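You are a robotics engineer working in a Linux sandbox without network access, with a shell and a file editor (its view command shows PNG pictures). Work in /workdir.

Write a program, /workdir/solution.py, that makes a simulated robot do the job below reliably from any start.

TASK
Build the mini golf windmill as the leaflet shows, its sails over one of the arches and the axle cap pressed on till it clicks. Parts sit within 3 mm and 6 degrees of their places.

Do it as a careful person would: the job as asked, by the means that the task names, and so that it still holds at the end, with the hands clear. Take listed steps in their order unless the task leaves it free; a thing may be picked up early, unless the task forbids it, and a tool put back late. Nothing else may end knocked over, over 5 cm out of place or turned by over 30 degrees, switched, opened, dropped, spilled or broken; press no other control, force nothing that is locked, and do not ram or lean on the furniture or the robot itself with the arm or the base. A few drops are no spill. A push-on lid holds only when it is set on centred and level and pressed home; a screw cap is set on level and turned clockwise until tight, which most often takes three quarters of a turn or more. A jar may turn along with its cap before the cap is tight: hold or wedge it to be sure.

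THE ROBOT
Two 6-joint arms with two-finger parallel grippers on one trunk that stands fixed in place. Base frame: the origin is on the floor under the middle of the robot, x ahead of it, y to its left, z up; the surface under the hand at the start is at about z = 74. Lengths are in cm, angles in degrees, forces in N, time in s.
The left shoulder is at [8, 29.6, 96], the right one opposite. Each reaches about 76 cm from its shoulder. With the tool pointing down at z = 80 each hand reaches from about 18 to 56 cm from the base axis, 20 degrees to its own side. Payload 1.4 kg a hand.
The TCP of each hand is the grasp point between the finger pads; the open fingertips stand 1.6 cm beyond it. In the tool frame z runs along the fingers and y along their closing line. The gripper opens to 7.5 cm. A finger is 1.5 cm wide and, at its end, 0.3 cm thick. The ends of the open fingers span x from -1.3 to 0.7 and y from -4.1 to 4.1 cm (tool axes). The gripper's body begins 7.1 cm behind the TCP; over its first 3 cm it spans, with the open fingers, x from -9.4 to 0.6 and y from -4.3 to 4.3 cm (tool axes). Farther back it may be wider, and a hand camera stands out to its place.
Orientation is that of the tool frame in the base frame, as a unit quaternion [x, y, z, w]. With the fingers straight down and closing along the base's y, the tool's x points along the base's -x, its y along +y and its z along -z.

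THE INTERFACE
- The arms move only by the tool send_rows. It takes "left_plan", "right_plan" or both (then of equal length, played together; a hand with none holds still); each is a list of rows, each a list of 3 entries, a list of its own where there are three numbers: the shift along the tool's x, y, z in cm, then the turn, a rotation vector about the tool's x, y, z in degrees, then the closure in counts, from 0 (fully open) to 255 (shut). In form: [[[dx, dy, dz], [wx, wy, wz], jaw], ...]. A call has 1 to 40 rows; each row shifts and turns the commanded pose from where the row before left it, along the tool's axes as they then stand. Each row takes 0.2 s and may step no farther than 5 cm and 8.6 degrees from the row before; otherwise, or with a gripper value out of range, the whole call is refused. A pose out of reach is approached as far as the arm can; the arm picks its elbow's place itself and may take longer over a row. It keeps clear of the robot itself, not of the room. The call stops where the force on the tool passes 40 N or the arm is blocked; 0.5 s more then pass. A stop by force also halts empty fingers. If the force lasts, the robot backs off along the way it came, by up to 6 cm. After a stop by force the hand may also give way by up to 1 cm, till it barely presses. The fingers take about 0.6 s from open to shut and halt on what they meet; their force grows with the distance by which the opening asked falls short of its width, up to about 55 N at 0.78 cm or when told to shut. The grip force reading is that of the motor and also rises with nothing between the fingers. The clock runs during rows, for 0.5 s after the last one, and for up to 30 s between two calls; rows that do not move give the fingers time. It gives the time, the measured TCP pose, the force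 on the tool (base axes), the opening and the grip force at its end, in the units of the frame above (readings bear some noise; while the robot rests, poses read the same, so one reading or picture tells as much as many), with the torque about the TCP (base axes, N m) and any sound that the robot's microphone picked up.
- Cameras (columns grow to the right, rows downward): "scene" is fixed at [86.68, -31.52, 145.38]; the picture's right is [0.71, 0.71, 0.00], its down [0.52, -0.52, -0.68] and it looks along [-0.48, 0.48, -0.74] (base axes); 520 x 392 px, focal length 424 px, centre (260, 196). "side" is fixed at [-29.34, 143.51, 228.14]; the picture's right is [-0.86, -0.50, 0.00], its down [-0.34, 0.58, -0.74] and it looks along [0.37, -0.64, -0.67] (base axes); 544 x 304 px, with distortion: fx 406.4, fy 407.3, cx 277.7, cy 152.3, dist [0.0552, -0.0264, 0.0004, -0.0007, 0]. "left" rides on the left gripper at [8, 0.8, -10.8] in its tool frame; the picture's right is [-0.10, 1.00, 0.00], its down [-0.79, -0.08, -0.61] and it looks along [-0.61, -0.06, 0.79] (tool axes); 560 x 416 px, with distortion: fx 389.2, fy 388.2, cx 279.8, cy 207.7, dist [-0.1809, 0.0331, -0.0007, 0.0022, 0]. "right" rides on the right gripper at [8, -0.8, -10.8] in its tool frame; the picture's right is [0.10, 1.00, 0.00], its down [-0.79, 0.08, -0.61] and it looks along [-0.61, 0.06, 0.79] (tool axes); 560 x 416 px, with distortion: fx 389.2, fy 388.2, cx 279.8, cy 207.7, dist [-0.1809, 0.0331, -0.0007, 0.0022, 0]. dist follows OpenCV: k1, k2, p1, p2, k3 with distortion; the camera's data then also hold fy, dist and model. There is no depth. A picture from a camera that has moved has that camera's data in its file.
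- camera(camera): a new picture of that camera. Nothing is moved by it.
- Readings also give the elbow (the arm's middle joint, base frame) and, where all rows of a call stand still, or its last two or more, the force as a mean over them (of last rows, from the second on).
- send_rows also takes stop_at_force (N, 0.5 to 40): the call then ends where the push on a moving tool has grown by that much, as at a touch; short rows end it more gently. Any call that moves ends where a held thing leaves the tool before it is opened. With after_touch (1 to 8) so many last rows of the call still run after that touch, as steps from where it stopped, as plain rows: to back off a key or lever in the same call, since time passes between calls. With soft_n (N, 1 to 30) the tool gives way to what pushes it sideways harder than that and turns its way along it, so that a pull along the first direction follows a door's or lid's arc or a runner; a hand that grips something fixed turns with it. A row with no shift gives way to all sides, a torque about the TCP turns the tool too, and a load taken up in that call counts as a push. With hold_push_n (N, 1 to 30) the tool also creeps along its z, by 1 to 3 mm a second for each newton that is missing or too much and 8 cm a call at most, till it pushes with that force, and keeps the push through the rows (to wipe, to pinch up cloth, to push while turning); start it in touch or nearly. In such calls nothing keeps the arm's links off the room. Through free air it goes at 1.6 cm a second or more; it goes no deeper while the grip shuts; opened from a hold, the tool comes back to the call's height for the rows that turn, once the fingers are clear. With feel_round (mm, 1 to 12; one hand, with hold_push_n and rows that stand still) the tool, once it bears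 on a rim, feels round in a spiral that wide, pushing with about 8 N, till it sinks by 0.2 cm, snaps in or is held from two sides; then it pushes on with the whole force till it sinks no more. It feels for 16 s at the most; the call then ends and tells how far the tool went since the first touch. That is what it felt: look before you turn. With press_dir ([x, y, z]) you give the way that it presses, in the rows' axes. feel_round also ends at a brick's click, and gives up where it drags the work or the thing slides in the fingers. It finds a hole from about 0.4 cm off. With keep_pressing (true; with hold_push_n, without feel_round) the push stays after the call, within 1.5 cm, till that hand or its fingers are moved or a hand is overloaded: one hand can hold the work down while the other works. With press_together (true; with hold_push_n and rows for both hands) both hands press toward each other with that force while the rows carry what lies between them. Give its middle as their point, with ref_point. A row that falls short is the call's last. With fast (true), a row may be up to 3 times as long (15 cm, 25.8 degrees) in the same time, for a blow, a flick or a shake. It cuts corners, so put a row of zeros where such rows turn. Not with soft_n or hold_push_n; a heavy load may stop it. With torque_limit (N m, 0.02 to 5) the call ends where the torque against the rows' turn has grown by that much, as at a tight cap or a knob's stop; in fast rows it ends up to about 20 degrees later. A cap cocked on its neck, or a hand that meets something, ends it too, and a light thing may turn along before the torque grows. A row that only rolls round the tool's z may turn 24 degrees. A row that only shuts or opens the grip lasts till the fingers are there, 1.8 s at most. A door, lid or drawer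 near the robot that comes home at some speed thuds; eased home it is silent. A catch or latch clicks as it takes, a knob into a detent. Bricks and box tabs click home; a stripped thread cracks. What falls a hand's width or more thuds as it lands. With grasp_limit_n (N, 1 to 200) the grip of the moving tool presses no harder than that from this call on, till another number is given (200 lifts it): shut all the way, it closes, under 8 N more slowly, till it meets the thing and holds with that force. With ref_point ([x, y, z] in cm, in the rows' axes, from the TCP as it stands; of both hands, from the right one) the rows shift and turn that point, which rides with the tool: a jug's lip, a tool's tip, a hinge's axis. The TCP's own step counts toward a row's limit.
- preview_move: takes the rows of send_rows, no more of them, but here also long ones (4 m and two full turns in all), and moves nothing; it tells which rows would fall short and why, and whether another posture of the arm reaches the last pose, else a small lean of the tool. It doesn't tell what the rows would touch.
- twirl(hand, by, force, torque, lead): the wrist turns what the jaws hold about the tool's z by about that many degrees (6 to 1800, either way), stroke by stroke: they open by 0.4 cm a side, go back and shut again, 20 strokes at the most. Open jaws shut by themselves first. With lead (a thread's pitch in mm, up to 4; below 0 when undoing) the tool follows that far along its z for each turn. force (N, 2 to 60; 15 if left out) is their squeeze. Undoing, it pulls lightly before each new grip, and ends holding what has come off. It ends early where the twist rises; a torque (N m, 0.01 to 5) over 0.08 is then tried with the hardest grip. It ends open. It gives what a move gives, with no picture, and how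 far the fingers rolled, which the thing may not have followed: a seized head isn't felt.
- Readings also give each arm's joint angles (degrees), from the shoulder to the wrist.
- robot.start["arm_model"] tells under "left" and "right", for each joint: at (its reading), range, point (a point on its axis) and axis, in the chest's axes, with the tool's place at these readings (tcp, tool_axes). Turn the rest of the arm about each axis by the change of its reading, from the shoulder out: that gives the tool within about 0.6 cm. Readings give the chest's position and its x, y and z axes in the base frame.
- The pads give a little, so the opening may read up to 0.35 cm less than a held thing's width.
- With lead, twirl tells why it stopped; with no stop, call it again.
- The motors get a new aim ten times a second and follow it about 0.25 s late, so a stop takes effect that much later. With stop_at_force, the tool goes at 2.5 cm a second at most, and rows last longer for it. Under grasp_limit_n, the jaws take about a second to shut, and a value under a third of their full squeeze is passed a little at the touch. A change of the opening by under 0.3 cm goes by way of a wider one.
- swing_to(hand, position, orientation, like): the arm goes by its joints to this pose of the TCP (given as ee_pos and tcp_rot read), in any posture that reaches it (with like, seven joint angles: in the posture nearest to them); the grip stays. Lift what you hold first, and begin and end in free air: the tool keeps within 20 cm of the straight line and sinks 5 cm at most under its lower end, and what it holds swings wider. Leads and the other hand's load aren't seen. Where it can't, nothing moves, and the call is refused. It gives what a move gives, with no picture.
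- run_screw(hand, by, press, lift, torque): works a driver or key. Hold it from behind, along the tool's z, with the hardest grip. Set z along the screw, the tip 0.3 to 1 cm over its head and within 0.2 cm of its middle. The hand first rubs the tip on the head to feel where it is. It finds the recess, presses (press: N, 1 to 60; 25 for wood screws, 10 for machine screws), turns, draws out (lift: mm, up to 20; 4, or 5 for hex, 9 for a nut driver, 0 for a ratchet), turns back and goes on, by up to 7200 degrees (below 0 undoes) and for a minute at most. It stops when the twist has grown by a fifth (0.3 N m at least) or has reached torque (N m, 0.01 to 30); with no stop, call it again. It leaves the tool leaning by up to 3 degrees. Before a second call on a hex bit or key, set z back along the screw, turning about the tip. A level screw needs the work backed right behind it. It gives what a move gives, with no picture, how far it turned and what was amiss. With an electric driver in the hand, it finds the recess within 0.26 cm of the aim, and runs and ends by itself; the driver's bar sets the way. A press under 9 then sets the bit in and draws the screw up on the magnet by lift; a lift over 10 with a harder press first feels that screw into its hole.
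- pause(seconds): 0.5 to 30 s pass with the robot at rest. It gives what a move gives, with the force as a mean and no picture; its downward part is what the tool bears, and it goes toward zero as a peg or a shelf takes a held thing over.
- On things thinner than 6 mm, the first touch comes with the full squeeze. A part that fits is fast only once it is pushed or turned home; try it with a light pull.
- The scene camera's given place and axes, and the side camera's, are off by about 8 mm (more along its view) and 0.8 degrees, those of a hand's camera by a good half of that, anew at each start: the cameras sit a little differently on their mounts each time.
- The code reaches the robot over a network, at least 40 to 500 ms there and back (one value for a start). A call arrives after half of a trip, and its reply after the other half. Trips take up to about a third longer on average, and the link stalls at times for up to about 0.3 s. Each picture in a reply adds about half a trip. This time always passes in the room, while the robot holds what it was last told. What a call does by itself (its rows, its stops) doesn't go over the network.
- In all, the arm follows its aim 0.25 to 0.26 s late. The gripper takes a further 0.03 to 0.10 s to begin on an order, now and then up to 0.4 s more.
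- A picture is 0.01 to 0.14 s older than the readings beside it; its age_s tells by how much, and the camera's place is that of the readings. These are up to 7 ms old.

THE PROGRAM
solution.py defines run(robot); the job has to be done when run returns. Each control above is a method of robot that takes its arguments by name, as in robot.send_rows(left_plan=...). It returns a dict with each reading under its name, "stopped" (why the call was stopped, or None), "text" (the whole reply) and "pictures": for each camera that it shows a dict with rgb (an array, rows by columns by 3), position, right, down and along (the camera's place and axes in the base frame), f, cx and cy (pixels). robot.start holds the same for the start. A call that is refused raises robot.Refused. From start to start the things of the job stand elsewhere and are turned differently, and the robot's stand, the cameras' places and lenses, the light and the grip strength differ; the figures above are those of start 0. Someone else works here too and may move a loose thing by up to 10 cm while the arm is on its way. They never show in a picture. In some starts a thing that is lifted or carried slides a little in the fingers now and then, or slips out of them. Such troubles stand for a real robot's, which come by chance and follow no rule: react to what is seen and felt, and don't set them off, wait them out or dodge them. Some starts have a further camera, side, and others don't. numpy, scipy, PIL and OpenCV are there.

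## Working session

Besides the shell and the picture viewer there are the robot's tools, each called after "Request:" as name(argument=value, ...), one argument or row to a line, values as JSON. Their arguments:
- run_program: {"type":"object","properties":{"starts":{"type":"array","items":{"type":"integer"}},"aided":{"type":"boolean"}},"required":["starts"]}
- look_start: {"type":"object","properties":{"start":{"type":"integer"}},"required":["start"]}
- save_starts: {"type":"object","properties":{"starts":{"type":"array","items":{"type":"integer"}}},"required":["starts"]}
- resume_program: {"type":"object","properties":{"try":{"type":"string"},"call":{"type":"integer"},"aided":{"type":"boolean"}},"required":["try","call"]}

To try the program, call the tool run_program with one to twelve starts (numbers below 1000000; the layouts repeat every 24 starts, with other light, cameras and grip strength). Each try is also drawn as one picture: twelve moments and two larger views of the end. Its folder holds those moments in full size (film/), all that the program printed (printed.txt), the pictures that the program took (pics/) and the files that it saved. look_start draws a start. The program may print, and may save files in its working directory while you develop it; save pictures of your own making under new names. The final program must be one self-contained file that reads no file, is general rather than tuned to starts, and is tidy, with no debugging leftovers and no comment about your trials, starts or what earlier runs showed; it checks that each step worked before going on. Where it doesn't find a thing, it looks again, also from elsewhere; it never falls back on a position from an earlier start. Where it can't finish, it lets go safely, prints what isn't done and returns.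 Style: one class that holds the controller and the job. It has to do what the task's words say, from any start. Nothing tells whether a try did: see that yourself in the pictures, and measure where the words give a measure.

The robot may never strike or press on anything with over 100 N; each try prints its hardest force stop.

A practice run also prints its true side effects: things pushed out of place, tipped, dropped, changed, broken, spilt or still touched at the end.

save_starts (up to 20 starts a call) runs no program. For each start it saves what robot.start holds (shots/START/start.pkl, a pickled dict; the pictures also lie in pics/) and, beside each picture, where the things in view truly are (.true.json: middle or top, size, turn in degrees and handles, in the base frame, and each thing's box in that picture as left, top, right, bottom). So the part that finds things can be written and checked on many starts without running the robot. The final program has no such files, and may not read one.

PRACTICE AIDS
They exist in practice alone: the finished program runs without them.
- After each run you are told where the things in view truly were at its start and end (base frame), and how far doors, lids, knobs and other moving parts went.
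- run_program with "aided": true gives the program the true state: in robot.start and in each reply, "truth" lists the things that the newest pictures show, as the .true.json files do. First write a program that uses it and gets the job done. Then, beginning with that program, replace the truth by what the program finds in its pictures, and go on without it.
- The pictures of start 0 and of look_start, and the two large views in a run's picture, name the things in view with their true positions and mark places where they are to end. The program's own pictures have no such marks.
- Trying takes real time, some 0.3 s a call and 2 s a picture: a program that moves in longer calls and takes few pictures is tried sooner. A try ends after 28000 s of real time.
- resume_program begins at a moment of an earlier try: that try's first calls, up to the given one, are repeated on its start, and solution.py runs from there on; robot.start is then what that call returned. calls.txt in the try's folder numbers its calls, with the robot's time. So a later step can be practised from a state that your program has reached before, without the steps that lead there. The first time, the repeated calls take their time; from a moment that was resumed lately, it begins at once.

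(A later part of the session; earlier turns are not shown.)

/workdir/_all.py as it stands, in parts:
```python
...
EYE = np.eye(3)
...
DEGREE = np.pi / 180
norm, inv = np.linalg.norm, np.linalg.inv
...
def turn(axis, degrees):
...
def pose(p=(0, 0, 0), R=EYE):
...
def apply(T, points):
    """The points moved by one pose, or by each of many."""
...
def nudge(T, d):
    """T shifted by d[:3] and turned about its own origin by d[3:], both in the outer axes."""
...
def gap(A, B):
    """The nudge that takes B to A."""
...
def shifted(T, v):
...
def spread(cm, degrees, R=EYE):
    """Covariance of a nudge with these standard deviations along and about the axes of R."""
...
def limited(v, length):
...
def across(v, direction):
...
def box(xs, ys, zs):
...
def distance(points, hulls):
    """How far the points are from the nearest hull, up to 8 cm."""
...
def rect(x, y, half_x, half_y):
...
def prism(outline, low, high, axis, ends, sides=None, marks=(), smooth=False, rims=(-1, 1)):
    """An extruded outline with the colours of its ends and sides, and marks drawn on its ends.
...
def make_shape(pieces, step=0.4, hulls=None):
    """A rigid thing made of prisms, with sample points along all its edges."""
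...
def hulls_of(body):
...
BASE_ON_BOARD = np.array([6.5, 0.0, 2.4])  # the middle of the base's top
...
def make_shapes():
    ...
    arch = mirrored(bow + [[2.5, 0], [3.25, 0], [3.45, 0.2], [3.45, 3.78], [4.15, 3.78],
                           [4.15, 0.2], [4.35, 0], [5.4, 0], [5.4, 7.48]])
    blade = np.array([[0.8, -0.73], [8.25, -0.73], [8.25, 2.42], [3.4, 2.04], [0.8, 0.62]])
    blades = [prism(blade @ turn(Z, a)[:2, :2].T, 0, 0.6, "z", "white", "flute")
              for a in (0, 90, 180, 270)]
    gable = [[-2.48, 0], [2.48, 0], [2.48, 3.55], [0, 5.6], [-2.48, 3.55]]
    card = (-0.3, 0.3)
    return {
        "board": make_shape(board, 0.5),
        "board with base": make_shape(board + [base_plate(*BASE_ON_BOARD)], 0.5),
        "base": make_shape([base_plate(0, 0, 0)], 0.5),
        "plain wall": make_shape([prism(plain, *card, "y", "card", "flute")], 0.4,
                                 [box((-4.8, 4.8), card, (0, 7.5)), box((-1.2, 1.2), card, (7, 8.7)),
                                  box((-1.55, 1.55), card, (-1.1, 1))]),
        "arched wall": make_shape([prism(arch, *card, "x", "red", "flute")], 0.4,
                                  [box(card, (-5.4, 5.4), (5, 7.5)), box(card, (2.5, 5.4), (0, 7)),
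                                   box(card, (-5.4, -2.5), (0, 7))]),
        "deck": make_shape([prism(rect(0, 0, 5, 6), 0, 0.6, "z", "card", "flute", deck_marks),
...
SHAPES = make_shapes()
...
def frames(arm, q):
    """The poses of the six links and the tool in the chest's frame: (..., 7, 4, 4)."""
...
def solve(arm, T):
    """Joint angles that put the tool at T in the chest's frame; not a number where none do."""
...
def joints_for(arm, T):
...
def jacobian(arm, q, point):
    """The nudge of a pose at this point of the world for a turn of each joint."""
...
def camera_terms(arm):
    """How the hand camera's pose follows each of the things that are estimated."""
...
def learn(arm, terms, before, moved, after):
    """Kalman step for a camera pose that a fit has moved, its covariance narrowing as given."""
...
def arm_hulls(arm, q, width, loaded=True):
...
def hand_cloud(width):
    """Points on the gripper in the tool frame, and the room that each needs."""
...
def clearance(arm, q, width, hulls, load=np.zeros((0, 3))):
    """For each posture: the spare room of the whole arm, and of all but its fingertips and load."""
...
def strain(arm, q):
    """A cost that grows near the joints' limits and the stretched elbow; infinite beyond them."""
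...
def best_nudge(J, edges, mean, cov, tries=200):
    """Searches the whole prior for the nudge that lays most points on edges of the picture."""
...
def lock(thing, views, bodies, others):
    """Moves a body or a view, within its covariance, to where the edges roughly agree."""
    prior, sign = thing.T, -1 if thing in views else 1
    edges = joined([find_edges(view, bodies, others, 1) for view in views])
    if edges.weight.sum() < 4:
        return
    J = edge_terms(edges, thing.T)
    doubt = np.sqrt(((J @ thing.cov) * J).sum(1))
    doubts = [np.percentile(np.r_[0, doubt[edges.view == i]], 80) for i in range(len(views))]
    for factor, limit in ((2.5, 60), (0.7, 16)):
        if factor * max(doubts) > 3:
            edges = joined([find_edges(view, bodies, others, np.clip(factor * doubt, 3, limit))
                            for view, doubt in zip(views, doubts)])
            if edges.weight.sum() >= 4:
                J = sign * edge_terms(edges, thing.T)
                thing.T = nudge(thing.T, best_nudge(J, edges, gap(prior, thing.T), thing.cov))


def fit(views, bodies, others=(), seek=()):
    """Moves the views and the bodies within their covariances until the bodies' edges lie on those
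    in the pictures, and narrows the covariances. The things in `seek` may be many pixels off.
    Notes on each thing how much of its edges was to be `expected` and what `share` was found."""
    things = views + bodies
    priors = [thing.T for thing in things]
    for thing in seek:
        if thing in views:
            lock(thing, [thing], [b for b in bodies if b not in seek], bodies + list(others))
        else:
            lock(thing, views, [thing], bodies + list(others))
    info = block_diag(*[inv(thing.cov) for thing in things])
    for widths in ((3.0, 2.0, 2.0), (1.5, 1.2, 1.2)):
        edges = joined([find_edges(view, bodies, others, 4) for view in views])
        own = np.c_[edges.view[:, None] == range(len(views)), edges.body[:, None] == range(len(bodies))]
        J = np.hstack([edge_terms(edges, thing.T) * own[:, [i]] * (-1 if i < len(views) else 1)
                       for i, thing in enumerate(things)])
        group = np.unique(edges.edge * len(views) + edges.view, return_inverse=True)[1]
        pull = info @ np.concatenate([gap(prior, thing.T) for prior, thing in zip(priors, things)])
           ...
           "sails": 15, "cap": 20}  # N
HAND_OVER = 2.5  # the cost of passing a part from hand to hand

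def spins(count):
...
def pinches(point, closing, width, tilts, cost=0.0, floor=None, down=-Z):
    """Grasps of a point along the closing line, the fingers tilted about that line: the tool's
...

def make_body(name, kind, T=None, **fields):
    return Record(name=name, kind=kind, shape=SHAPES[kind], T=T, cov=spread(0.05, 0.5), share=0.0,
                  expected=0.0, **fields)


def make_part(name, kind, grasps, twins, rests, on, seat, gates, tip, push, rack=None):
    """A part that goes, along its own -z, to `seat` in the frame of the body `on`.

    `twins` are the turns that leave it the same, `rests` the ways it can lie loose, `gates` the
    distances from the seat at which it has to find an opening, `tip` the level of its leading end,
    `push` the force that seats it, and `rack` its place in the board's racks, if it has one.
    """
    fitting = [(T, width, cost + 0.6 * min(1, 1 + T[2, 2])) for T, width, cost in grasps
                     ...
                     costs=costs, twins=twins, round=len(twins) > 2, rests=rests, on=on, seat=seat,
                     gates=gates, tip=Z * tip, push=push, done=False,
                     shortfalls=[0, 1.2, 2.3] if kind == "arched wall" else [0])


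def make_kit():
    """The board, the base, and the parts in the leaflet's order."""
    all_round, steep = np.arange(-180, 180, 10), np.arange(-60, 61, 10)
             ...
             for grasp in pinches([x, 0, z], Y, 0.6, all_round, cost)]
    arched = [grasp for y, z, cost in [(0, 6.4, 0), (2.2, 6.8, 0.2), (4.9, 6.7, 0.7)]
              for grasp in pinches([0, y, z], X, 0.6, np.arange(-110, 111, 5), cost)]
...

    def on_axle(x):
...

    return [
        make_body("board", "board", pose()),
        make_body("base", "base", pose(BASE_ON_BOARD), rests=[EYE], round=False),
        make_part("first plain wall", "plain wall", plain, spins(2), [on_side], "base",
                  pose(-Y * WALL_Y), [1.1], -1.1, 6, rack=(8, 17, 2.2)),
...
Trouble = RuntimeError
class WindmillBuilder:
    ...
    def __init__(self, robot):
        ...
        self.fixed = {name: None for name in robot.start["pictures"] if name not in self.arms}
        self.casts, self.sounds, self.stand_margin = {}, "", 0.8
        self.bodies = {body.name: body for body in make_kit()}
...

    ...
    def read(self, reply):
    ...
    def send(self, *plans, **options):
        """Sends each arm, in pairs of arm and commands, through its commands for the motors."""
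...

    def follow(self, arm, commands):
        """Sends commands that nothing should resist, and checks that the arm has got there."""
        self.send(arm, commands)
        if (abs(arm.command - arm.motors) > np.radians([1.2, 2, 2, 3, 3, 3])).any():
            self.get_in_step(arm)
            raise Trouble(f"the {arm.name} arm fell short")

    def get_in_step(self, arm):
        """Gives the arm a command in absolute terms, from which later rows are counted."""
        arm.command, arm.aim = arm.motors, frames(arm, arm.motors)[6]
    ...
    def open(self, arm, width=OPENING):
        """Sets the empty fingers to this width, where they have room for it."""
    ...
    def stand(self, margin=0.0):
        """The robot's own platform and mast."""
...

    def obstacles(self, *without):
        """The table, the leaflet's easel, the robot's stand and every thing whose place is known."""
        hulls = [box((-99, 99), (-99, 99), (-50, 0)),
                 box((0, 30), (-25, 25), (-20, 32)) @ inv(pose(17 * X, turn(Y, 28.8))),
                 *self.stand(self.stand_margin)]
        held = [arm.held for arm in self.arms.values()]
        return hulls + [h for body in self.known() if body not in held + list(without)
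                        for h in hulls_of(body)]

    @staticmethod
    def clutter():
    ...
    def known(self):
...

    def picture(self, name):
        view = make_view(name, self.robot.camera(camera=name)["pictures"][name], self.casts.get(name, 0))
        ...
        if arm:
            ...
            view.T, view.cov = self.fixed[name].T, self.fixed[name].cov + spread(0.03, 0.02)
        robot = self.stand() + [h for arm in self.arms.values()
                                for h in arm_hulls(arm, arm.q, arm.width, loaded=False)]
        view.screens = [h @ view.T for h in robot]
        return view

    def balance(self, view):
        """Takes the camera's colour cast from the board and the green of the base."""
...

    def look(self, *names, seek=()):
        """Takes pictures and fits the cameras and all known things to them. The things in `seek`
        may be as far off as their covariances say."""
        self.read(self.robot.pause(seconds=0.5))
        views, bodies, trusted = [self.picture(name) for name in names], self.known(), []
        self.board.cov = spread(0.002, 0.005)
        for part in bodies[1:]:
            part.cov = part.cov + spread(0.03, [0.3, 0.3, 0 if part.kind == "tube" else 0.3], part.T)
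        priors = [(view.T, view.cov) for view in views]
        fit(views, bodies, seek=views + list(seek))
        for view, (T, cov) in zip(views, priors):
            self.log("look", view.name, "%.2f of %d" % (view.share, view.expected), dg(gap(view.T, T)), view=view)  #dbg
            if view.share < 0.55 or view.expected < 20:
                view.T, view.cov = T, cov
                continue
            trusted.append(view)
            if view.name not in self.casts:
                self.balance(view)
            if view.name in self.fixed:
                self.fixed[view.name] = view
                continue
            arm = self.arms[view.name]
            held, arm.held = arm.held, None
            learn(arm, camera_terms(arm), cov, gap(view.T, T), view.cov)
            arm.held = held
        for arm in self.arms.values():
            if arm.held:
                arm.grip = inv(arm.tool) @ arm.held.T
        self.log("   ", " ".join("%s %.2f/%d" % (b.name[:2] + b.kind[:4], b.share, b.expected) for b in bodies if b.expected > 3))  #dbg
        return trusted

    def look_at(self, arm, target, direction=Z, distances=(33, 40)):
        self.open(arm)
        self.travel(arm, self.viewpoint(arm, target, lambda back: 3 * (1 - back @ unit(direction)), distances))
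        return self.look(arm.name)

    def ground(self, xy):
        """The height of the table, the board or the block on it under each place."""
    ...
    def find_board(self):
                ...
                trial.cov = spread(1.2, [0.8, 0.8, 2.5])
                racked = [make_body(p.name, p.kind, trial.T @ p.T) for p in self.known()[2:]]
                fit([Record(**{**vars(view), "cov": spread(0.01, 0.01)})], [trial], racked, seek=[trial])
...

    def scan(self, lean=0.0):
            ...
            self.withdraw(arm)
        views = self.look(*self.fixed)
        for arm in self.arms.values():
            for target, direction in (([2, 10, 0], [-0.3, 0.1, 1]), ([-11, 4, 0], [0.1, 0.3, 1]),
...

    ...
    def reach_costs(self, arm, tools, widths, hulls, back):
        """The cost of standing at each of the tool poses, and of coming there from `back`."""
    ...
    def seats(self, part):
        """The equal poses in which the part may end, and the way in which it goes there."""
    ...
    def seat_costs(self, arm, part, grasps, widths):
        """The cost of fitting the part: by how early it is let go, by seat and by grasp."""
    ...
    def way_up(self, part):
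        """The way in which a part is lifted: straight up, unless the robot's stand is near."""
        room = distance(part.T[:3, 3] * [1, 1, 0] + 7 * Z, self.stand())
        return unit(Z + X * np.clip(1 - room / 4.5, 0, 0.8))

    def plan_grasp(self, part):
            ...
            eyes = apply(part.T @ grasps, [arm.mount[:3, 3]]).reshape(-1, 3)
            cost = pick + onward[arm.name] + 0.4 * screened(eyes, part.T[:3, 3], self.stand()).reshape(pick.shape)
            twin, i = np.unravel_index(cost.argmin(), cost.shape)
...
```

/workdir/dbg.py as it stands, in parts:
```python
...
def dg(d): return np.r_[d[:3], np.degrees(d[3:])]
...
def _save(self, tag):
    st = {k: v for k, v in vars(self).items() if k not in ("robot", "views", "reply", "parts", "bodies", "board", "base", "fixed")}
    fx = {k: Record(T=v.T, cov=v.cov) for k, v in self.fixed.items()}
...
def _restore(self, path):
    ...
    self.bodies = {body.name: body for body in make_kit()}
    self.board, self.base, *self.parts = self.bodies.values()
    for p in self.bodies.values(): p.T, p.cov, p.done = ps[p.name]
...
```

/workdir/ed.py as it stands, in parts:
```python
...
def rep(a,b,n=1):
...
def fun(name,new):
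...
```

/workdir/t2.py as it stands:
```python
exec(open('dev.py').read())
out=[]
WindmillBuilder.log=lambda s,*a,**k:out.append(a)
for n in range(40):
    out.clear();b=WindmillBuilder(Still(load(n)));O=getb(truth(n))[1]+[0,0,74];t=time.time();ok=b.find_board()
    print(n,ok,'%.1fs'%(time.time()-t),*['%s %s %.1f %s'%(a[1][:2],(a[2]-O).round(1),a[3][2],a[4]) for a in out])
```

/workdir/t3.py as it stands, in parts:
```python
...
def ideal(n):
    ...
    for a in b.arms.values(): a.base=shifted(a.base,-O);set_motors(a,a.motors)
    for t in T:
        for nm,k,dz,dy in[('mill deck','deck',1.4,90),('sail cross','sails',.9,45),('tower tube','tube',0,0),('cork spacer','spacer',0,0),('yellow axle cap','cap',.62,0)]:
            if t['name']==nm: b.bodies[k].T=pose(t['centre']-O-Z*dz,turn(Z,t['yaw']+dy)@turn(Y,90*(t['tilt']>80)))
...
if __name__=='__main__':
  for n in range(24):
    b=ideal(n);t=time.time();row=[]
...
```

```bash
cd /workdir && cp -r src old/src_0530 && python3 - <<'E'
from ed import *
# --- stand as a body
rep('''        "board": make_shape(board, 0.5),
''','''        "stand": make_shape([prism(rect(0, 0, 16.5, 43), 80, 86, "z", "finger")], 1.5,
                            [box((-16.5, 16.5), (-43, 43), (80, 86)), box((-4, 4), (-4, 4), (0, 156))]),
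        "board": make_shape(board, 0.5),
''')
rep('''    """The board, the base, and the parts in the leaflet's order."""''','''    """The robot's stand, the board, the base, and the parts in the leaflet's order."""''')
rep('''        make_body("board", "board", pose()),
        make_body("base", "base", pose(BASE_ON_BOARD), rests=[EYE], round=False),
''','''        make_body("stand", "stand"),
        make_body("board", "board", pose()),
        make_body("base", "base", pose(BASE_ON_BOARD), rests=[EYE], round=False, done=True),
''')
fun('make_body','''
def make_body(name, kind, T=None, **fields):
    return Record(name=name, kind=kind, shape=SHAPES[kind], T=T, cov=AT_REST, share=0.0, expected=0.0,
                  **{"on": None, "done": False, **fields})
''')
rep('''HAND_OVER = 2.5''','''AT_REST = spread(0.05, 0.4)  # how well the pose of an undisturbed thing is known
HAND_OVER = 2.5''')
rep('''gates=gates, tip=Z * tip, push=push, done=False,''','''gates=gates, tip=Z * tip, push=push, origin=None,''')
rep('''self.board, self.base, *self.parts = self.bodies.values()''','''self.stand, self.board, self.base, *self.parts = self.bodies.values()''')
rep('''self.casts, self.sounds, self.stand_margin = {}, "", 0.8''','''self.casts, self.sounds, self.stand_margin = {}, "", 0.0''')
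fun('stand','')
fun('obstacles','''
    def obstacles(self, *without):
        """The table, the leaflet's easel and every thing whose place is known."""
        hulls = [box((-99, 99), (-99, 99), (-50, 0)),
                 box((0, 30), (-25, 25), (-20, 32)) @ inv(pose(17 * X, turn(Y, 28.8))),
                 hulls_of(self.stand)[0] - [0, 0, 0, self.stand_margin]]
        held = [arm.held for arm in self.arms.values()]
        return hulls + [h for body in self.known() if body not in held + list(without)
                        for h in hulls_of(body)]
''')
rep('''        robot = self.stand() + [h for arm in self.arms.values()
                                for h in arm_hulls(arm, arm.q, arm.width, loaded=False)]
        view.screens = [h @ view.T for h in robot]
''','''        view.screens = [h @ view.T for arm in self.arms.values()
                        for h in arm_hulls(arm, arm.q, arm.width, loaded=False)]
''')
rep('''for p in self.known()[2:]]''','''for p in self.parts if p.T is not None]''')
rep('''            self.fixed[view.name] = view
        for arm in self.arms.values():
            arm.base = world''','''            self.fixed[view.name] = view
        self.stand.T, self.stand.cov = world, spread([1.5, 1.5, 0.1], [0.05, 0.05, 0.8])
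        for arm in self.arms.values():
            arm.base = world''')
rep('''views = self.look(*self.fixed)
''','''views = self.look(*self.fixed, seek=[self.stand])
''')
rep('7 * Z, self.stand())','7 * Z, hulls_of(self.stand))')
rep('part.T[:3, 3], self.stand())','part.T[:3, 3], hulls_of(self.stand))')
# --- motion
fun('follow','''
    def follow(self, arm, commands):
        """Sends commands that nothing should resist, and checks that the arm has got there."""
        self.send(arm, commands)
        miss = gap(arm.aim, frames(arm, arm.motors)[6])
        if norm(miss[:3]) > 1.5 or norm(miss[3:]) > 4 * DEGREE:
            self.get_in_step(arm)
            raise Trouble(f"the {arm.name} arm fell short")
''')
fun('creep','''
    def creep(self, arm, goal, point, way, step=0.3, within=np.inf, steer=0.6):
        """Moves a point of the tool to its goal in short steps along `way`, and steers it onto its
        line with the three large joints, which stick least. It ends `within` so much of that line.
        False if the way was barred."""
        goal, arm.way_out = goal @ pose(point), -way
        for _ in range(40):
            miss = gap(goal, arm.tool @ pose(point))
            ahead, aside = miss[:3] @ way, across(miss[:3], way)
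            J = jacobian(arm, arm.q, apply(arm.tool, point))
            lag = J @ (arm.command - arm.motors)
            self.log("  creep", dg(miss), "lag", dg(lag), arm.force, lvl=2)  #dbg
            if lag[:3] @ way > 1.1 or (lag[:3] @ way > 0.4 and -arm.force @ way > 7):
                return False
            if ahead < 0.07 and norm(aside) < within:
                break
            within += 0.005 * (ahead < 0.07)
            stride = np.clip(ahead if within > 1 else 0.6 * ahead, 0, max(step, 0.25 * ahead))
            spin = limited(lag[3:] + 0.4 * miss[3:], 1.5 * DEGREE) - lag[3:]
            spin *= ahead > 0.5 and norm(miss[3:]) > 0.4 * DEGREE
            sideways = across(lag[:3], way)
            sideways = limited(sideways + limited(steer * aside, 0.15 + 0.1 * ahead), 0.6) - sideways
            change = np.linalg.solve(J, np.r_[way * stride, spin])
            change[:3] += np.linalg.solve(J[:3, :3], sideways)
            self.send(arm, np.linspace(arm.command, arm.command + change, 2 + int(stride / 0.5))[1:])
        return True
''')
fun('look','''
    def look(self, *names, seek=()):
        """Takes pictures and fits the cameras, the mill and the held part to them. The things in
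        `seek` are fitted too, and may be as far off as their covariances say."""
        self.read(self.robot.pause(seconds=0.5))
        views, bodies, trusted = [self.picture(name) for name in names], self.known(), []
        self.board.cov = spread(0.002, 0.005)
        moving = [body for body in bodies if body.done or body in seek or self.holder(body)]
        for body in moving:
            body.riders = self.riders(body)
            body.cov = body.cov + spread(0.03, [0.3, 0.3, 0 if body.kind == "tube" else 0.3], body.T)
        priors = [(thing.T, thing.cov) for thing in views + bodies]
        fit(views, bodies, seek=views + list(seek))
        for body, (T, _) in zip(bodies, priors[len(views):]):
            if body is not self.stand and (body not in moving or body.share < 0.5 and body.expected > 5):
                body.T, body.cov = T, AT_REST
        for view, (T, cov) in zip(views, priors):
            self.log("look", view.name, "%.2f of %d" % (view.share, view.expected), dg(gap(view.T, T)), view=view)  #dbg
            if view.share < 0.55 or view.expected < 20:
                view.T, view.cov = T, cov
                continue
            trusted.append(view)
            if view.name not in self.casts:
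                self.balance(view)
            if view.name in self.fixed:
                self.fixed[view.name] = view
                continue
            arm = self.arms[view.name]
            held, arm.held = arm.held, None
            learn(arm, camera_terms(arm), cov, gap(view.T, T), view.cov)
            arm.held = held
        for arm in self.arms.values():
            if arm.held:
                arm.grip = inv(arm.tool) @ arm.held.T
        self.log("   ", " ".join("%s %.2f/%d" % (b.name[:2] + b.kind[:4], b.share, b.expected) for b in bodies if b.expected > 3))  #dbg
        return trusted
''')
rep('''    def picture(self, name):''','''    def holder(self, part):
        return next((arm for arm in self.arms.values() if arm.held is part), None)

    def riders(self, body):
        """The fitted parts that move along with the body."""
        return [rider for part in self.parts if part.done and part.on == body.name
                for rider in [part] + self.riders(part)]

    def picture(self, name):''')
rep('''                thing.T = nudge(thing.T, best_nudge(J, edges, gap(prior, thing.T), thing.cov))
''','''                move = nudge(thing.T, best_nudge(J, edges, gap(prior, thing.T), thing.cov)) @ inv(thing.T)
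                for moved in bodies if sign > 0 else views:
                    moved.T = move @ moved.T
''')
rep('''    """Moves a body or a view, within its covariance, to where the edges roughly agree."""''','''    """Moves a view, or a body with its riders, within its covariance to where the edges roughly agree."""''')
rep('lock(thing, views, [thing], bodies + list(others))','lock(thing, views, [thing] + thing.riders, bodies + list(others))')
rep('''**{"on": None, "done": False, **fields}''','''riders=[], **{"on": None, "done": False, **fields}''')
rep('(2.2, 6.8, 0.2)','(2.2, 6.9, 0.2)')
E
sed -i 's/self.board, self.base, \*self.parts/self.stand, self.board, self.base, *self.parts/; s/"board", "base", "fixed")/"board", "base", "fixed", "stand")/' dbg.py
python3 - <<'E'
s=open('/workdir/t3.py').read()
s=s.replace("    for t in T:\n","    b.stand.T=pose(-O)\n    for t in T:\n").replace("for n in range(24):","for n in (map(int,sys.argv[1:]) if sys.argv[1:] else range(24)):")
open('/workdir/t3.py','w').write(s)
E
nproc; python3 t3.py 0 4 7 12 14 15
```

```text
2
 0 [49.  9.] 8s l 40  0.2  l 30  0.1  l 60  5.4  l 35  0.9  r 40  0.8  l 40  0.3  l 40  0.3  l 10  0.3  r 10  0.1  r 10  0.1 
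 4 [49.  4.] 8s l 40  0.3  l 30  0.2  r 70  3.3  l 40  0.8  r 40  0.3  l 40  0.2  l 50  0.3  r 10  0.2  r 10  0.1  l  0  0.3 
 7 [49. -6.] 7s l 40  1.4  l 40  0.4  r 65  2.9  r 45  0.7  r 40  0.2  r 40  0.2  r 50  0.3  r 10  0.4  r 10  0.1  r 10  0.1 
12 [34.  9.] 9s l 20  0.1  l 10  0.0  l 15  0.4  l 15  0.8  r 30  0.2  r 40  0.2  l 10  0.7  l 20  1.5  r 20  0.2  l 30  0.6 
14 [39. -6.] 7s l 40  0.3  l 30  0.1  r 35  0.6  r 20  0.3  r 20  0.1  r 30  0.1  r 20  0.8  r 20  0.7  r 30  0.2  l 20  0.6 
15 [ 44. -11.] 9s r 40  0.3  l 40  0.3  r 45  0.8  r 20  0.3  r 20  0.1  r 30  0.1  r 30  0.2  r 20  0.4  r 20  0.2  l 40  0.4 
[288, 288, 342, 342, 284, 44, 72, 14, 10, 10]
```

```bash
cd /workdir && cat t12.py; cat > t12.py <<'E'
exec(open('t3.py').read().split("if __name__")[0])
for n in map(int,sys.argv[1:]):
    b=ideal(n)
    for p in b.parts[:2]: p.T=b.seats(p)[0][0]
    old=b.parts[2]
    for tag,G in [('face %s %s'%(y,z),pinches([0,y,z],X,.6,np.arange(-110,111,2.5))) for y,z in((0,6.9),(2.2,6.9),(3.5,6.9),(4.9,6.9))]+[('leg %s'%z,pinches([0,3.95,z],Y,2.9,np.arange(-110,111,5))) for z in(2,2.4)]:
        p=make_part(old.name,old.kind,G,spins(2),old.rests,'base',old.seat,old.gates,0,6,rack=(-4.5,20,1));b.bodies[p.name]=p
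        p.shortfalls=[0,1.2,2.3,3]
        for a in b.arms.values():
            seat=b.seat_costs(a,p,p.grasps,p.widths).min(1);pick=b.reach_costs(a,p.T@(p.twins[:,None]@p.grasps),p.widths+2,b.obstacles(p),4.5*Z).min(0)
            t=seat+pick+p.costs;print(n,tag,a.name[0],len(pick),*['| %.1f=%.1f+%.1f %s'%(r.min(),pick[r.argmin()],s[r.argmin()],p.grasps[r.argmin()][:3,2]) if np.isfinite(r.min()) else '| -' for r,s in zip(t,seat)])
E
python3 t12.py 0 7
```

```text
exec(open('t3.py').read().split("if __name__")[0])
for n in (0,4,7,9):
    b=ideal(n)
    for p in b.parts[:2]: p.T=b.seats(p)[0][0]
    p=b.parts[2];print(n,getb(truth(n))[1][:2].round())
    for arm in b.arms.values():
      for y,z in [(0,6.4),(0,6.9),(2.2,6.9),(5.0,6.8),(5.1,5.5)]:
        G=np.array([g[0] for g in pinches([0,y,z],X,.6,np.arange(-90,91,5))])
        G=G[[distance(apply(T, hand_cloud(1.1)[0]), p.shape.hulls).min() > 0.05 for T in G]]
        c=b.seat_costs(arm,p,G,.6).min(1)-np.array(p.shortfalls)[:,None]
        pick=b.reach_costs(arm,p.T@p.twins[:,None]@G,2.6,b.obstacles(p),5*Z).min(0)
        if np.isfinite(c.min()): print(' ',arm.name[0],y,z,*['| %.1f lean %2.0f both %.1f'%(r.min(),np.degrees(np.arccos(-G[r.argmin(),2,2])),(r+pick).min()) for r in c])
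0 face 0 6.9 l 178 | - | - | 4.2=0.8+3.2 [ 0.   -0.79 -0.61] | 4.2=0.8+3.2 [ 0.   -0.79 -0.61]
0 face 0 6.9 r 178 | - | - | - | -
0 face 2.2 6.9 l 178 | - | - | 4.7=1.9+2.6 [ 0.   -0.84 -0.54] | 4.8=1.9+2.6 [ 0.   -0.84 -0.54]
0 face 2.2 6.9 r 178 | - | - | - | -
0 face 3.5 6.9 l 178 | - | - | - | -
0 face 3.5 6.9 r 178 | - | - | - | -
0 face 4.9 6.9 l 178 | - | - | - | -
0 face 4.9 6.9 r 178 | - | - | - | -
0 leg 2 l 76 | - | - | - | -
0 leg 2 r 76 | - | - | - | -
0 leg 2.4 l 74 | - | - | - | -
0 leg 2.4 r 74 | - | - | - | -
7 face 0 6.9 l 178 | - | - | 5.7=2.9+2.4 [ 0.   -0.94 -0.34] | 5.5=2.9+2.2 [ 0.   -0.94 -0.34]
7 face 0 6.9 r 178 | - | - | - | -
7 face 2.2 6.9 l 178 | - | - | 5.4=2.8+2.2 [-0.   -0.92 -0.38] | 5.4=2.8+2.2 [-0.   -0.92 -0.38]
7 face 2.2 6.9 r 178 | - | 2.7=0.3+2.1 [-0.    0.91 -0.42] | 2.6=0.2+2.0 [-0.    0.92 -0.38] | 2.7=0.2+2.1 [-0.    0.92 -0.38]
7 face 3.5 6.9 l 178 | - | - | 5.1=2.9+1.9 [-0.   -0.92 -0.38] | 5.3=2.9+2.0 [-0.   -0.92 -0.38]
7 face 3.5 6.9 r 178 | - | - | 2.5=0.2+2.0 [-0.    0.91 -0.42] | 2.6=0.2+2.1 [-0.    0.91 -0.42]
7 face 4.9 6.9 l 178 | 3.8=2.5+1.0 [ 0.   -0.91 -0.42] | 4.6=2.5+1.7 [ 0.   -0.91 -0.42] | 4.9=2.5+2.0 [ 0.   -0.91 -0.42] | 5.1=2.5+2.2 [ 0.   -0.91 -0.42]
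7 face 4.9 6.9 r 178 | - | - | 2.6=0.2+2.0 [-0.    0.92 -0.38] | 2.7=0.2+2.1 [-0.    0.92 -0.38]
7 leg 2 l 76 | - | - | - | -
7 leg 2 r 76 | - | - | - | -
7 leg 2.4 l 74 | - | - | - | -
7 leg 2.4 r 74 | - | - | - | -
```

```bash
cd /workdir && cat > t15.py <<'E'
exec(open('t3.py').read().split("if __name")[0])
b=ideal(0)
for p in b.parts[:2]: p.T=b.seats(p)[0][0]
p=b.parts[2];S=b.seats(p)[0][0];H=b.obstacles(p)
print(b.arms['left'].limits/DEGREE,b.arms['left'].links)
for a in b.arms.values():
  for lean in (50,60,70,80):
    for T,w,c in pinches([0,2.2*a.side,6.9],X,.6,[-lean*a.side]):
        q=joints_for(a,shifted(S@T,np.outer([2.3,9.5],Z)));print(a.name,lean,*(q/DEGREE).round(),strain(a,q),clearance(a,np.nan_to_num(q),1.8,H)[0])
for z in (2,2.4):
 for sy in(1,-1):
  for T,w,c in pinches([0,3.95*sy,z],Y,2.9,np.arange(-70,0,10)):
    own=distance(apply(T, hand_cloud(w + 0.5)[0]), p.shape.hulls).min();a=b.arms['left']
    q=joints_for(a,shifted(S@T,np.outer([0,2.3,9.5],Z)));qp=joints_for(a,p.T@p.twins@T)
    if own>0:print(z,sy,T[:3,2],T[:3,0],'own %.2f'%own,strain(a,q),clearance(a,np.nan_to_num(q),4.1,H)[0],'pick',strain(a,qp),clearance(a,np.nan_to_num(qp),4.9,H)[0])
E
python3 t15.py
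```

```text
[[-173.  -88.    2.  -88.  -88. -118.]
 [ 148.  118.  175.   88.   88.  118.]] [[ 6.   30.    0.  ]
 [ 2.    0.    0.  ]
 [ 0.   -0.   26.4 ]
 [-5.99  0.   24.5 ]
 [-0.    0.    7.4 ]
 [ 0.    0.    0.  ]
 [ 4.4  -0.01 16.63]]
left 50 [-9. 71. 27. 72. 49. 76.] [-9. nan nan nan 49. 76.] [1.1 inf] [0.5 3.1]
left 50 [ -3.  73.  37.  66.  50. -95.] [ -3.  nan  nan  nan  50. -95.] [0.6 inf] [0.5 3.1]
left 60 [-6. 68. 38. 64. 59. 77.] [-6. nan nan nan 59. 77.] [0.62  inf] [0.44 3.1 ]
left 60 [ -2.  75.  39.  62.  60. -93.] [ -2.  72.  30.  75.  60. -93.] [0.63 1.24] [0.42 3.1 ]
left 70 [-4. 67. 44. 57. 70. 78.] [-4. 68. 26. 74. 70. 78.] [0.91 1.8 ] [0.36 3.1 ]
left 70 [ -1.  79.  40.  59.  70. -93.] [ -1.  72.  36.  69.  70. -93.] [1.1  1.29] [0.01 3.1 ]
left 80 [-3. 68. 50. 48. 80. 75.] [-3. 64. 41. 60. 80. 75.] [inf inf] [0.28 3.1 ]
left 80 [ -1.  81.  41.  51.  80. -96.] [ -1.  73.  42.  59.  80. -96.] [inf inf] [-0.31  3.1 ]
right 50 [ 21.  nan  nan  nan -45. 121.] [ 21.  nan  nan  nan -45. 121.] [inf inf] [3.1 3.1]
right 50 [ 26.  nan  nan  nan -43. -52.] [ 26.  nan  nan  nan -43. -52.] [inf inf] [3.1 3.1]
right 60 [ 20.  77.  39.  33. -54. 127.] [ 20.  72.  31.  45. -54. 127.] [inf inf] [0.42 3.1 ]
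right 60 [ 24.  nan  nan  nan -52. -48.] [ 24.  nan  nan  nan -52. -48.] [inf inf] [3.1 3.1]
right 70 [ 20.  76.  50.  11. -62. 137.] [ 20.  68.  49.  20. -62. 137.] [inf inf] [0.01 3.1 ]
right 70 [ 23.  70.  43.  20. -60. -39.] [ 23.  69.  30.  35. -60. -39.] [0.45 0.91] [0.36 3.1 ]
right 80 [ 20.  79.  56. -18. -68. 154.] [ 20.  69.  60. -11. -68. 154.] [inf inf] [-0.31  3.1 ]
right 80 [ 21.  68.  58. -10. -67. -24.] [ 21.  62.  54.   0. -67. -24.] [0.51 0.54] [0.2 3.1]
2 1 [ 0.94  0.   -0.34] [-0.34  0.   -0.94] own 0.25 [0.01 0.01 0.  ] [-2.48 -1.74  0.59] pick [inf inf] [-3.28  3.1 ]
2 1 [ 0.94  0.   -0.34] [0.34 0.   0.94] own 0.25 [inf inf inf] [-3.73 -3.11  0.43] pick [inf inf] [-3.96  3.1 ]
2 1 [ 0.87  0.   -0.5 ] [-0.5   0.   -0.87] own 0.09 [0. 0. 0.] [-1.74 -1.42  2.45] pick [0.72  inf] [-0.74  3.1 ]
2 1 [ 0.87  0.   -0.5 ] [0.5  0.   0.87] own 0.25 [inf inf inf] [-2.82 -1.47  1.41] pick [inf inf] [-3.25  3.1 ]
2 1 [ 0.77  0.   -0.64] [0.64 0.   0.77] own 0.25 [inf inf inf] [-1.   -0.19  2.24] pick [inf inf] [-3.21  3.1 ]
2 1 [ 0.64  0.   -0.77] [-0.77  0.   -0.64] own 0.25 [0.01 0.01 0.02] [-0.53  0.3   2.76] pick [0.07  inf] [-0.77 -0.77]
2 1 [ 0.64  0.   -0.77] [0.77 0.   0.64] own 0.25 [inf inf inf] [-0.77 -0.15  2.63] pick [inf inf] [-2.98  3.1 ]
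2 1 [ 0.5   0.   -0.87] [-0.87  0.   -0.5 ] own 0.10 [0.04 0.05 0.1 ] [-0.15  0.52  2.74] pick [0.01  inf] [-0.75 -0.75]
2 1 [ 0.5   0.   -0.87] [0.87 0.   0.5 ] own 0.25 [inf inf inf] [-0.66 -0.12  2.75] pick [inf inf] [-2.   3.1]
2 1 [ 0.17  0.   -0.98] [-0.98  0.   -0.17] own 0.25 [inf inf inf] [3.1 3.1 3.1] pick [ 0. inf] [-0.62 -0.62]
2 -1 [ 0.94  0.   -0.34] [-0.34  0.   -0.94] own 0.25 [0.01 0.01 0.01] [-2.48 -0.36  1.57] pick [inf inf] [-3.28  3.1 ]
2 -1 [ 0.94  0.   -0.34] [0.34 0.   0.94] own 0.25 [inf inf inf] [-2.56 -0.86  0.43] pick [inf inf] [-3.96  3.1 ]
2 -1 [ 0.87  0.   -0.5 ] [-0.5   0.   -0.87] own 0.09 [0.01 0.01 0.01] [-0.36 -0.15  2.6 ] pick [0.65  inf] [-0.74  3.1 ]
2 -1 [ 0.87  0.   -0.5 ] [0.5  0.   0.87] own 0.25 [inf inf inf] [-1.16 -0.19  1.41] pick [inf inf] [-2.18  3.1 ]
2 -1 [ 0.77  0.   -0.64] [0.64 0.   0.77] own 0.25 [inf inf inf] [-0.19 -0.19  2.24] pick [inf inf] [-2.03  3.1 ]
2 -1 [ 0.64  0.   -0.77] [-0.77  0.   -0.64] own 0.25 [0.04 0.04 0.07] [-0.15  0.31  2.77] pick [0.06  inf] [-0.77 -0.77]
2 -1 [ 0.64  0.   -0.77] [0.77 0.   0.64] own 0.25 [inf inf inf] [-0.77 -0.15  2.64] pick [inf inf] [-2.19  3.1 ]
2 -1 [ 0.5   0.   -0.87] [-0.87  0.   -0.5 ] own 0.10 [0.17 0.2  0.66] [-0.15  0.52  2.74] pick [0.01  inf] [-0.75 -0.75]
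2 -1 [ 0.5   0.   -0.87] [0.87 0.   0.5 ] own 0.25 [inf inf inf] [-0.66 -0.12  2.76] pick [inf inf] [-1.83  3.1 ]
2 -1 [ 0.17  0.   -0.98] [-0.98  0.   -0.17] own 0.25 [inf inf inf] [3.1 3.1 3.1] pick [0.01  inf] [-0.62 -0.62]
2.4 1 [ 0.94  0.   -0.34] [-0.34  0.   -0.94] own 0.25 [0.01 0.01 0.  ] [-2.08 -1.74  0.87] pick [inf inf] [-2.88  3.1 ]
2.4 1 [ 0.94  0.   -0.34] [0.34 0.   0.94] own 0.25 [inf inf inf] [-3.73 -2.88  0.43] pick [inf inf] [-3.56  3.1 ]
2.4 1 [ 0.87  0.   -0.5 ] [-0.5   0.   -0.87] own 0.09 [0. 0. 0.] [-1.71 -1.42  2.73] pick [0.72  inf] [-0.39  3.1 ]
2.4 1 [ 0.87  0.   -0.5 ] [0.5  0.   0.87] own 0.25 [inf inf inf] [-2.59 -1.19  1.69] pick [inf inf] [-3.25  3.1 ]
2.4 1 [ 0.77  0.   -0.64] [0.64 0.   0.77] own 0.25 [inf inf inf] [-0.77 -0.19  2.52] pick [inf inf] [-3.21  3.1 ]
2.4 1 [ 0.64  0.   -0.77] [-0.77  0.   -0.64] own 0.25 [0.01 0.02 0.02] [-0.24  0.53  3.  ] pick [0.07  inf] [-0.37 -0.37]
2.4 1 [ 0.64  0.   -0.77] [0.77 0.   0.64] own 0.25 [inf inf inf] [-0.76  0.02  2.91] pick [inf inf] [-2.86  3.1 ]
2.4 1 [ 0.5   0.   -0.87] [-0.87  0.   -0.5 ] own 0.05 [0.04 0.05 0.11] [-0.15  0.92  2.97] pick [0.01  inf] [-0.67 -0.35]
2.4 1 [ 0.5   0.   -0.87] [0.87 0.   0.5 ] own 0.11 [inf inf inf] [-0.38  0.16  2.98] pick [inf inf] [-2.   3.1]
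2.4 1 [ 0.17  0.   -0.98] [-0.98  0.   -0.17] own 0.25 [inf inf inf] [3.1 3.1 3.1] pick [ 0. inf] [-0.22 -0.22]
2.4 -1 [ 0.94  0.   -0.34] [-0.34  0.   -0.94] own 0.25 [0.01 0.01 0.01] [-2.08 -0.36  1.85] pick [inf inf] [-2.88  3.1 ]
2.4 -1 [ 0.94  0.   -0.34] [0.34 0.   0.94] own 0.25 [inf inf inf] [-2.16 -0.74  0.43] pick [inf inf] [-3.56  3.1 ]
2.4 -1 [ 0.87  0.   -0.5 ] [-0.5   0.   -0.87] own 0.09 [0.01 0.01 0.01] [-0.36 -0.15  2.88] pick [0.65  inf] [-0.39  3.1 ]
2.4 -1 [ 0.87  0.   -0.5 ] [0.5  0.   0.87] own 0.25 [inf inf inf] [-1.   -0.19  1.69] pick [inf inf] [-2.09  3.1 ]
2.4 -1 [ 0.77  0.   -0.64] [0.64 0.   0.77] own 0.25 [inf inf inf] [-0.19 -0.19  2.53] pick [inf inf] [-2.03  3.1 ]
2.4 -1 [ 0.64  0.   -0.77] [-0.77  0.   -0.64] own 0.25 [0.04 0.04 0.08] [-0.15  0.54  3.  ] pick [0.06  inf] [-0.37 -0.37]
2.4 -1 [ 0.64  0.   -0.77] [0.77 0.   0.64] own 0.25 [inf inf inf] [-0.76  0.03  2.92] pick [inf inf] [-2.19  3.1 ]
2.4 -1 [ 0.5   0.   -0.87] [-0.87  0.   -0.5 ] own 0.05 [0.17 0.2  0.75] [-0.15  0.92  2.97] pick [0.01  inf] [-0.35 -0.35]
2.4 -1 [ 0.5   0.   -0.87] [0.87 0.   0.5 ] own 0.11 [inf inf inf] [-0.38  0.17  2.99] pick [inf inf] [-1.83  3.1 ]
2.4 -1 [ 0.17  0.   -0.98] [-0.98  0.   -0.17] own 0.25 [inf inf inf] [3.1 3.1 3.1] pick [0.01  inf] [-0.22 -0.22]
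```

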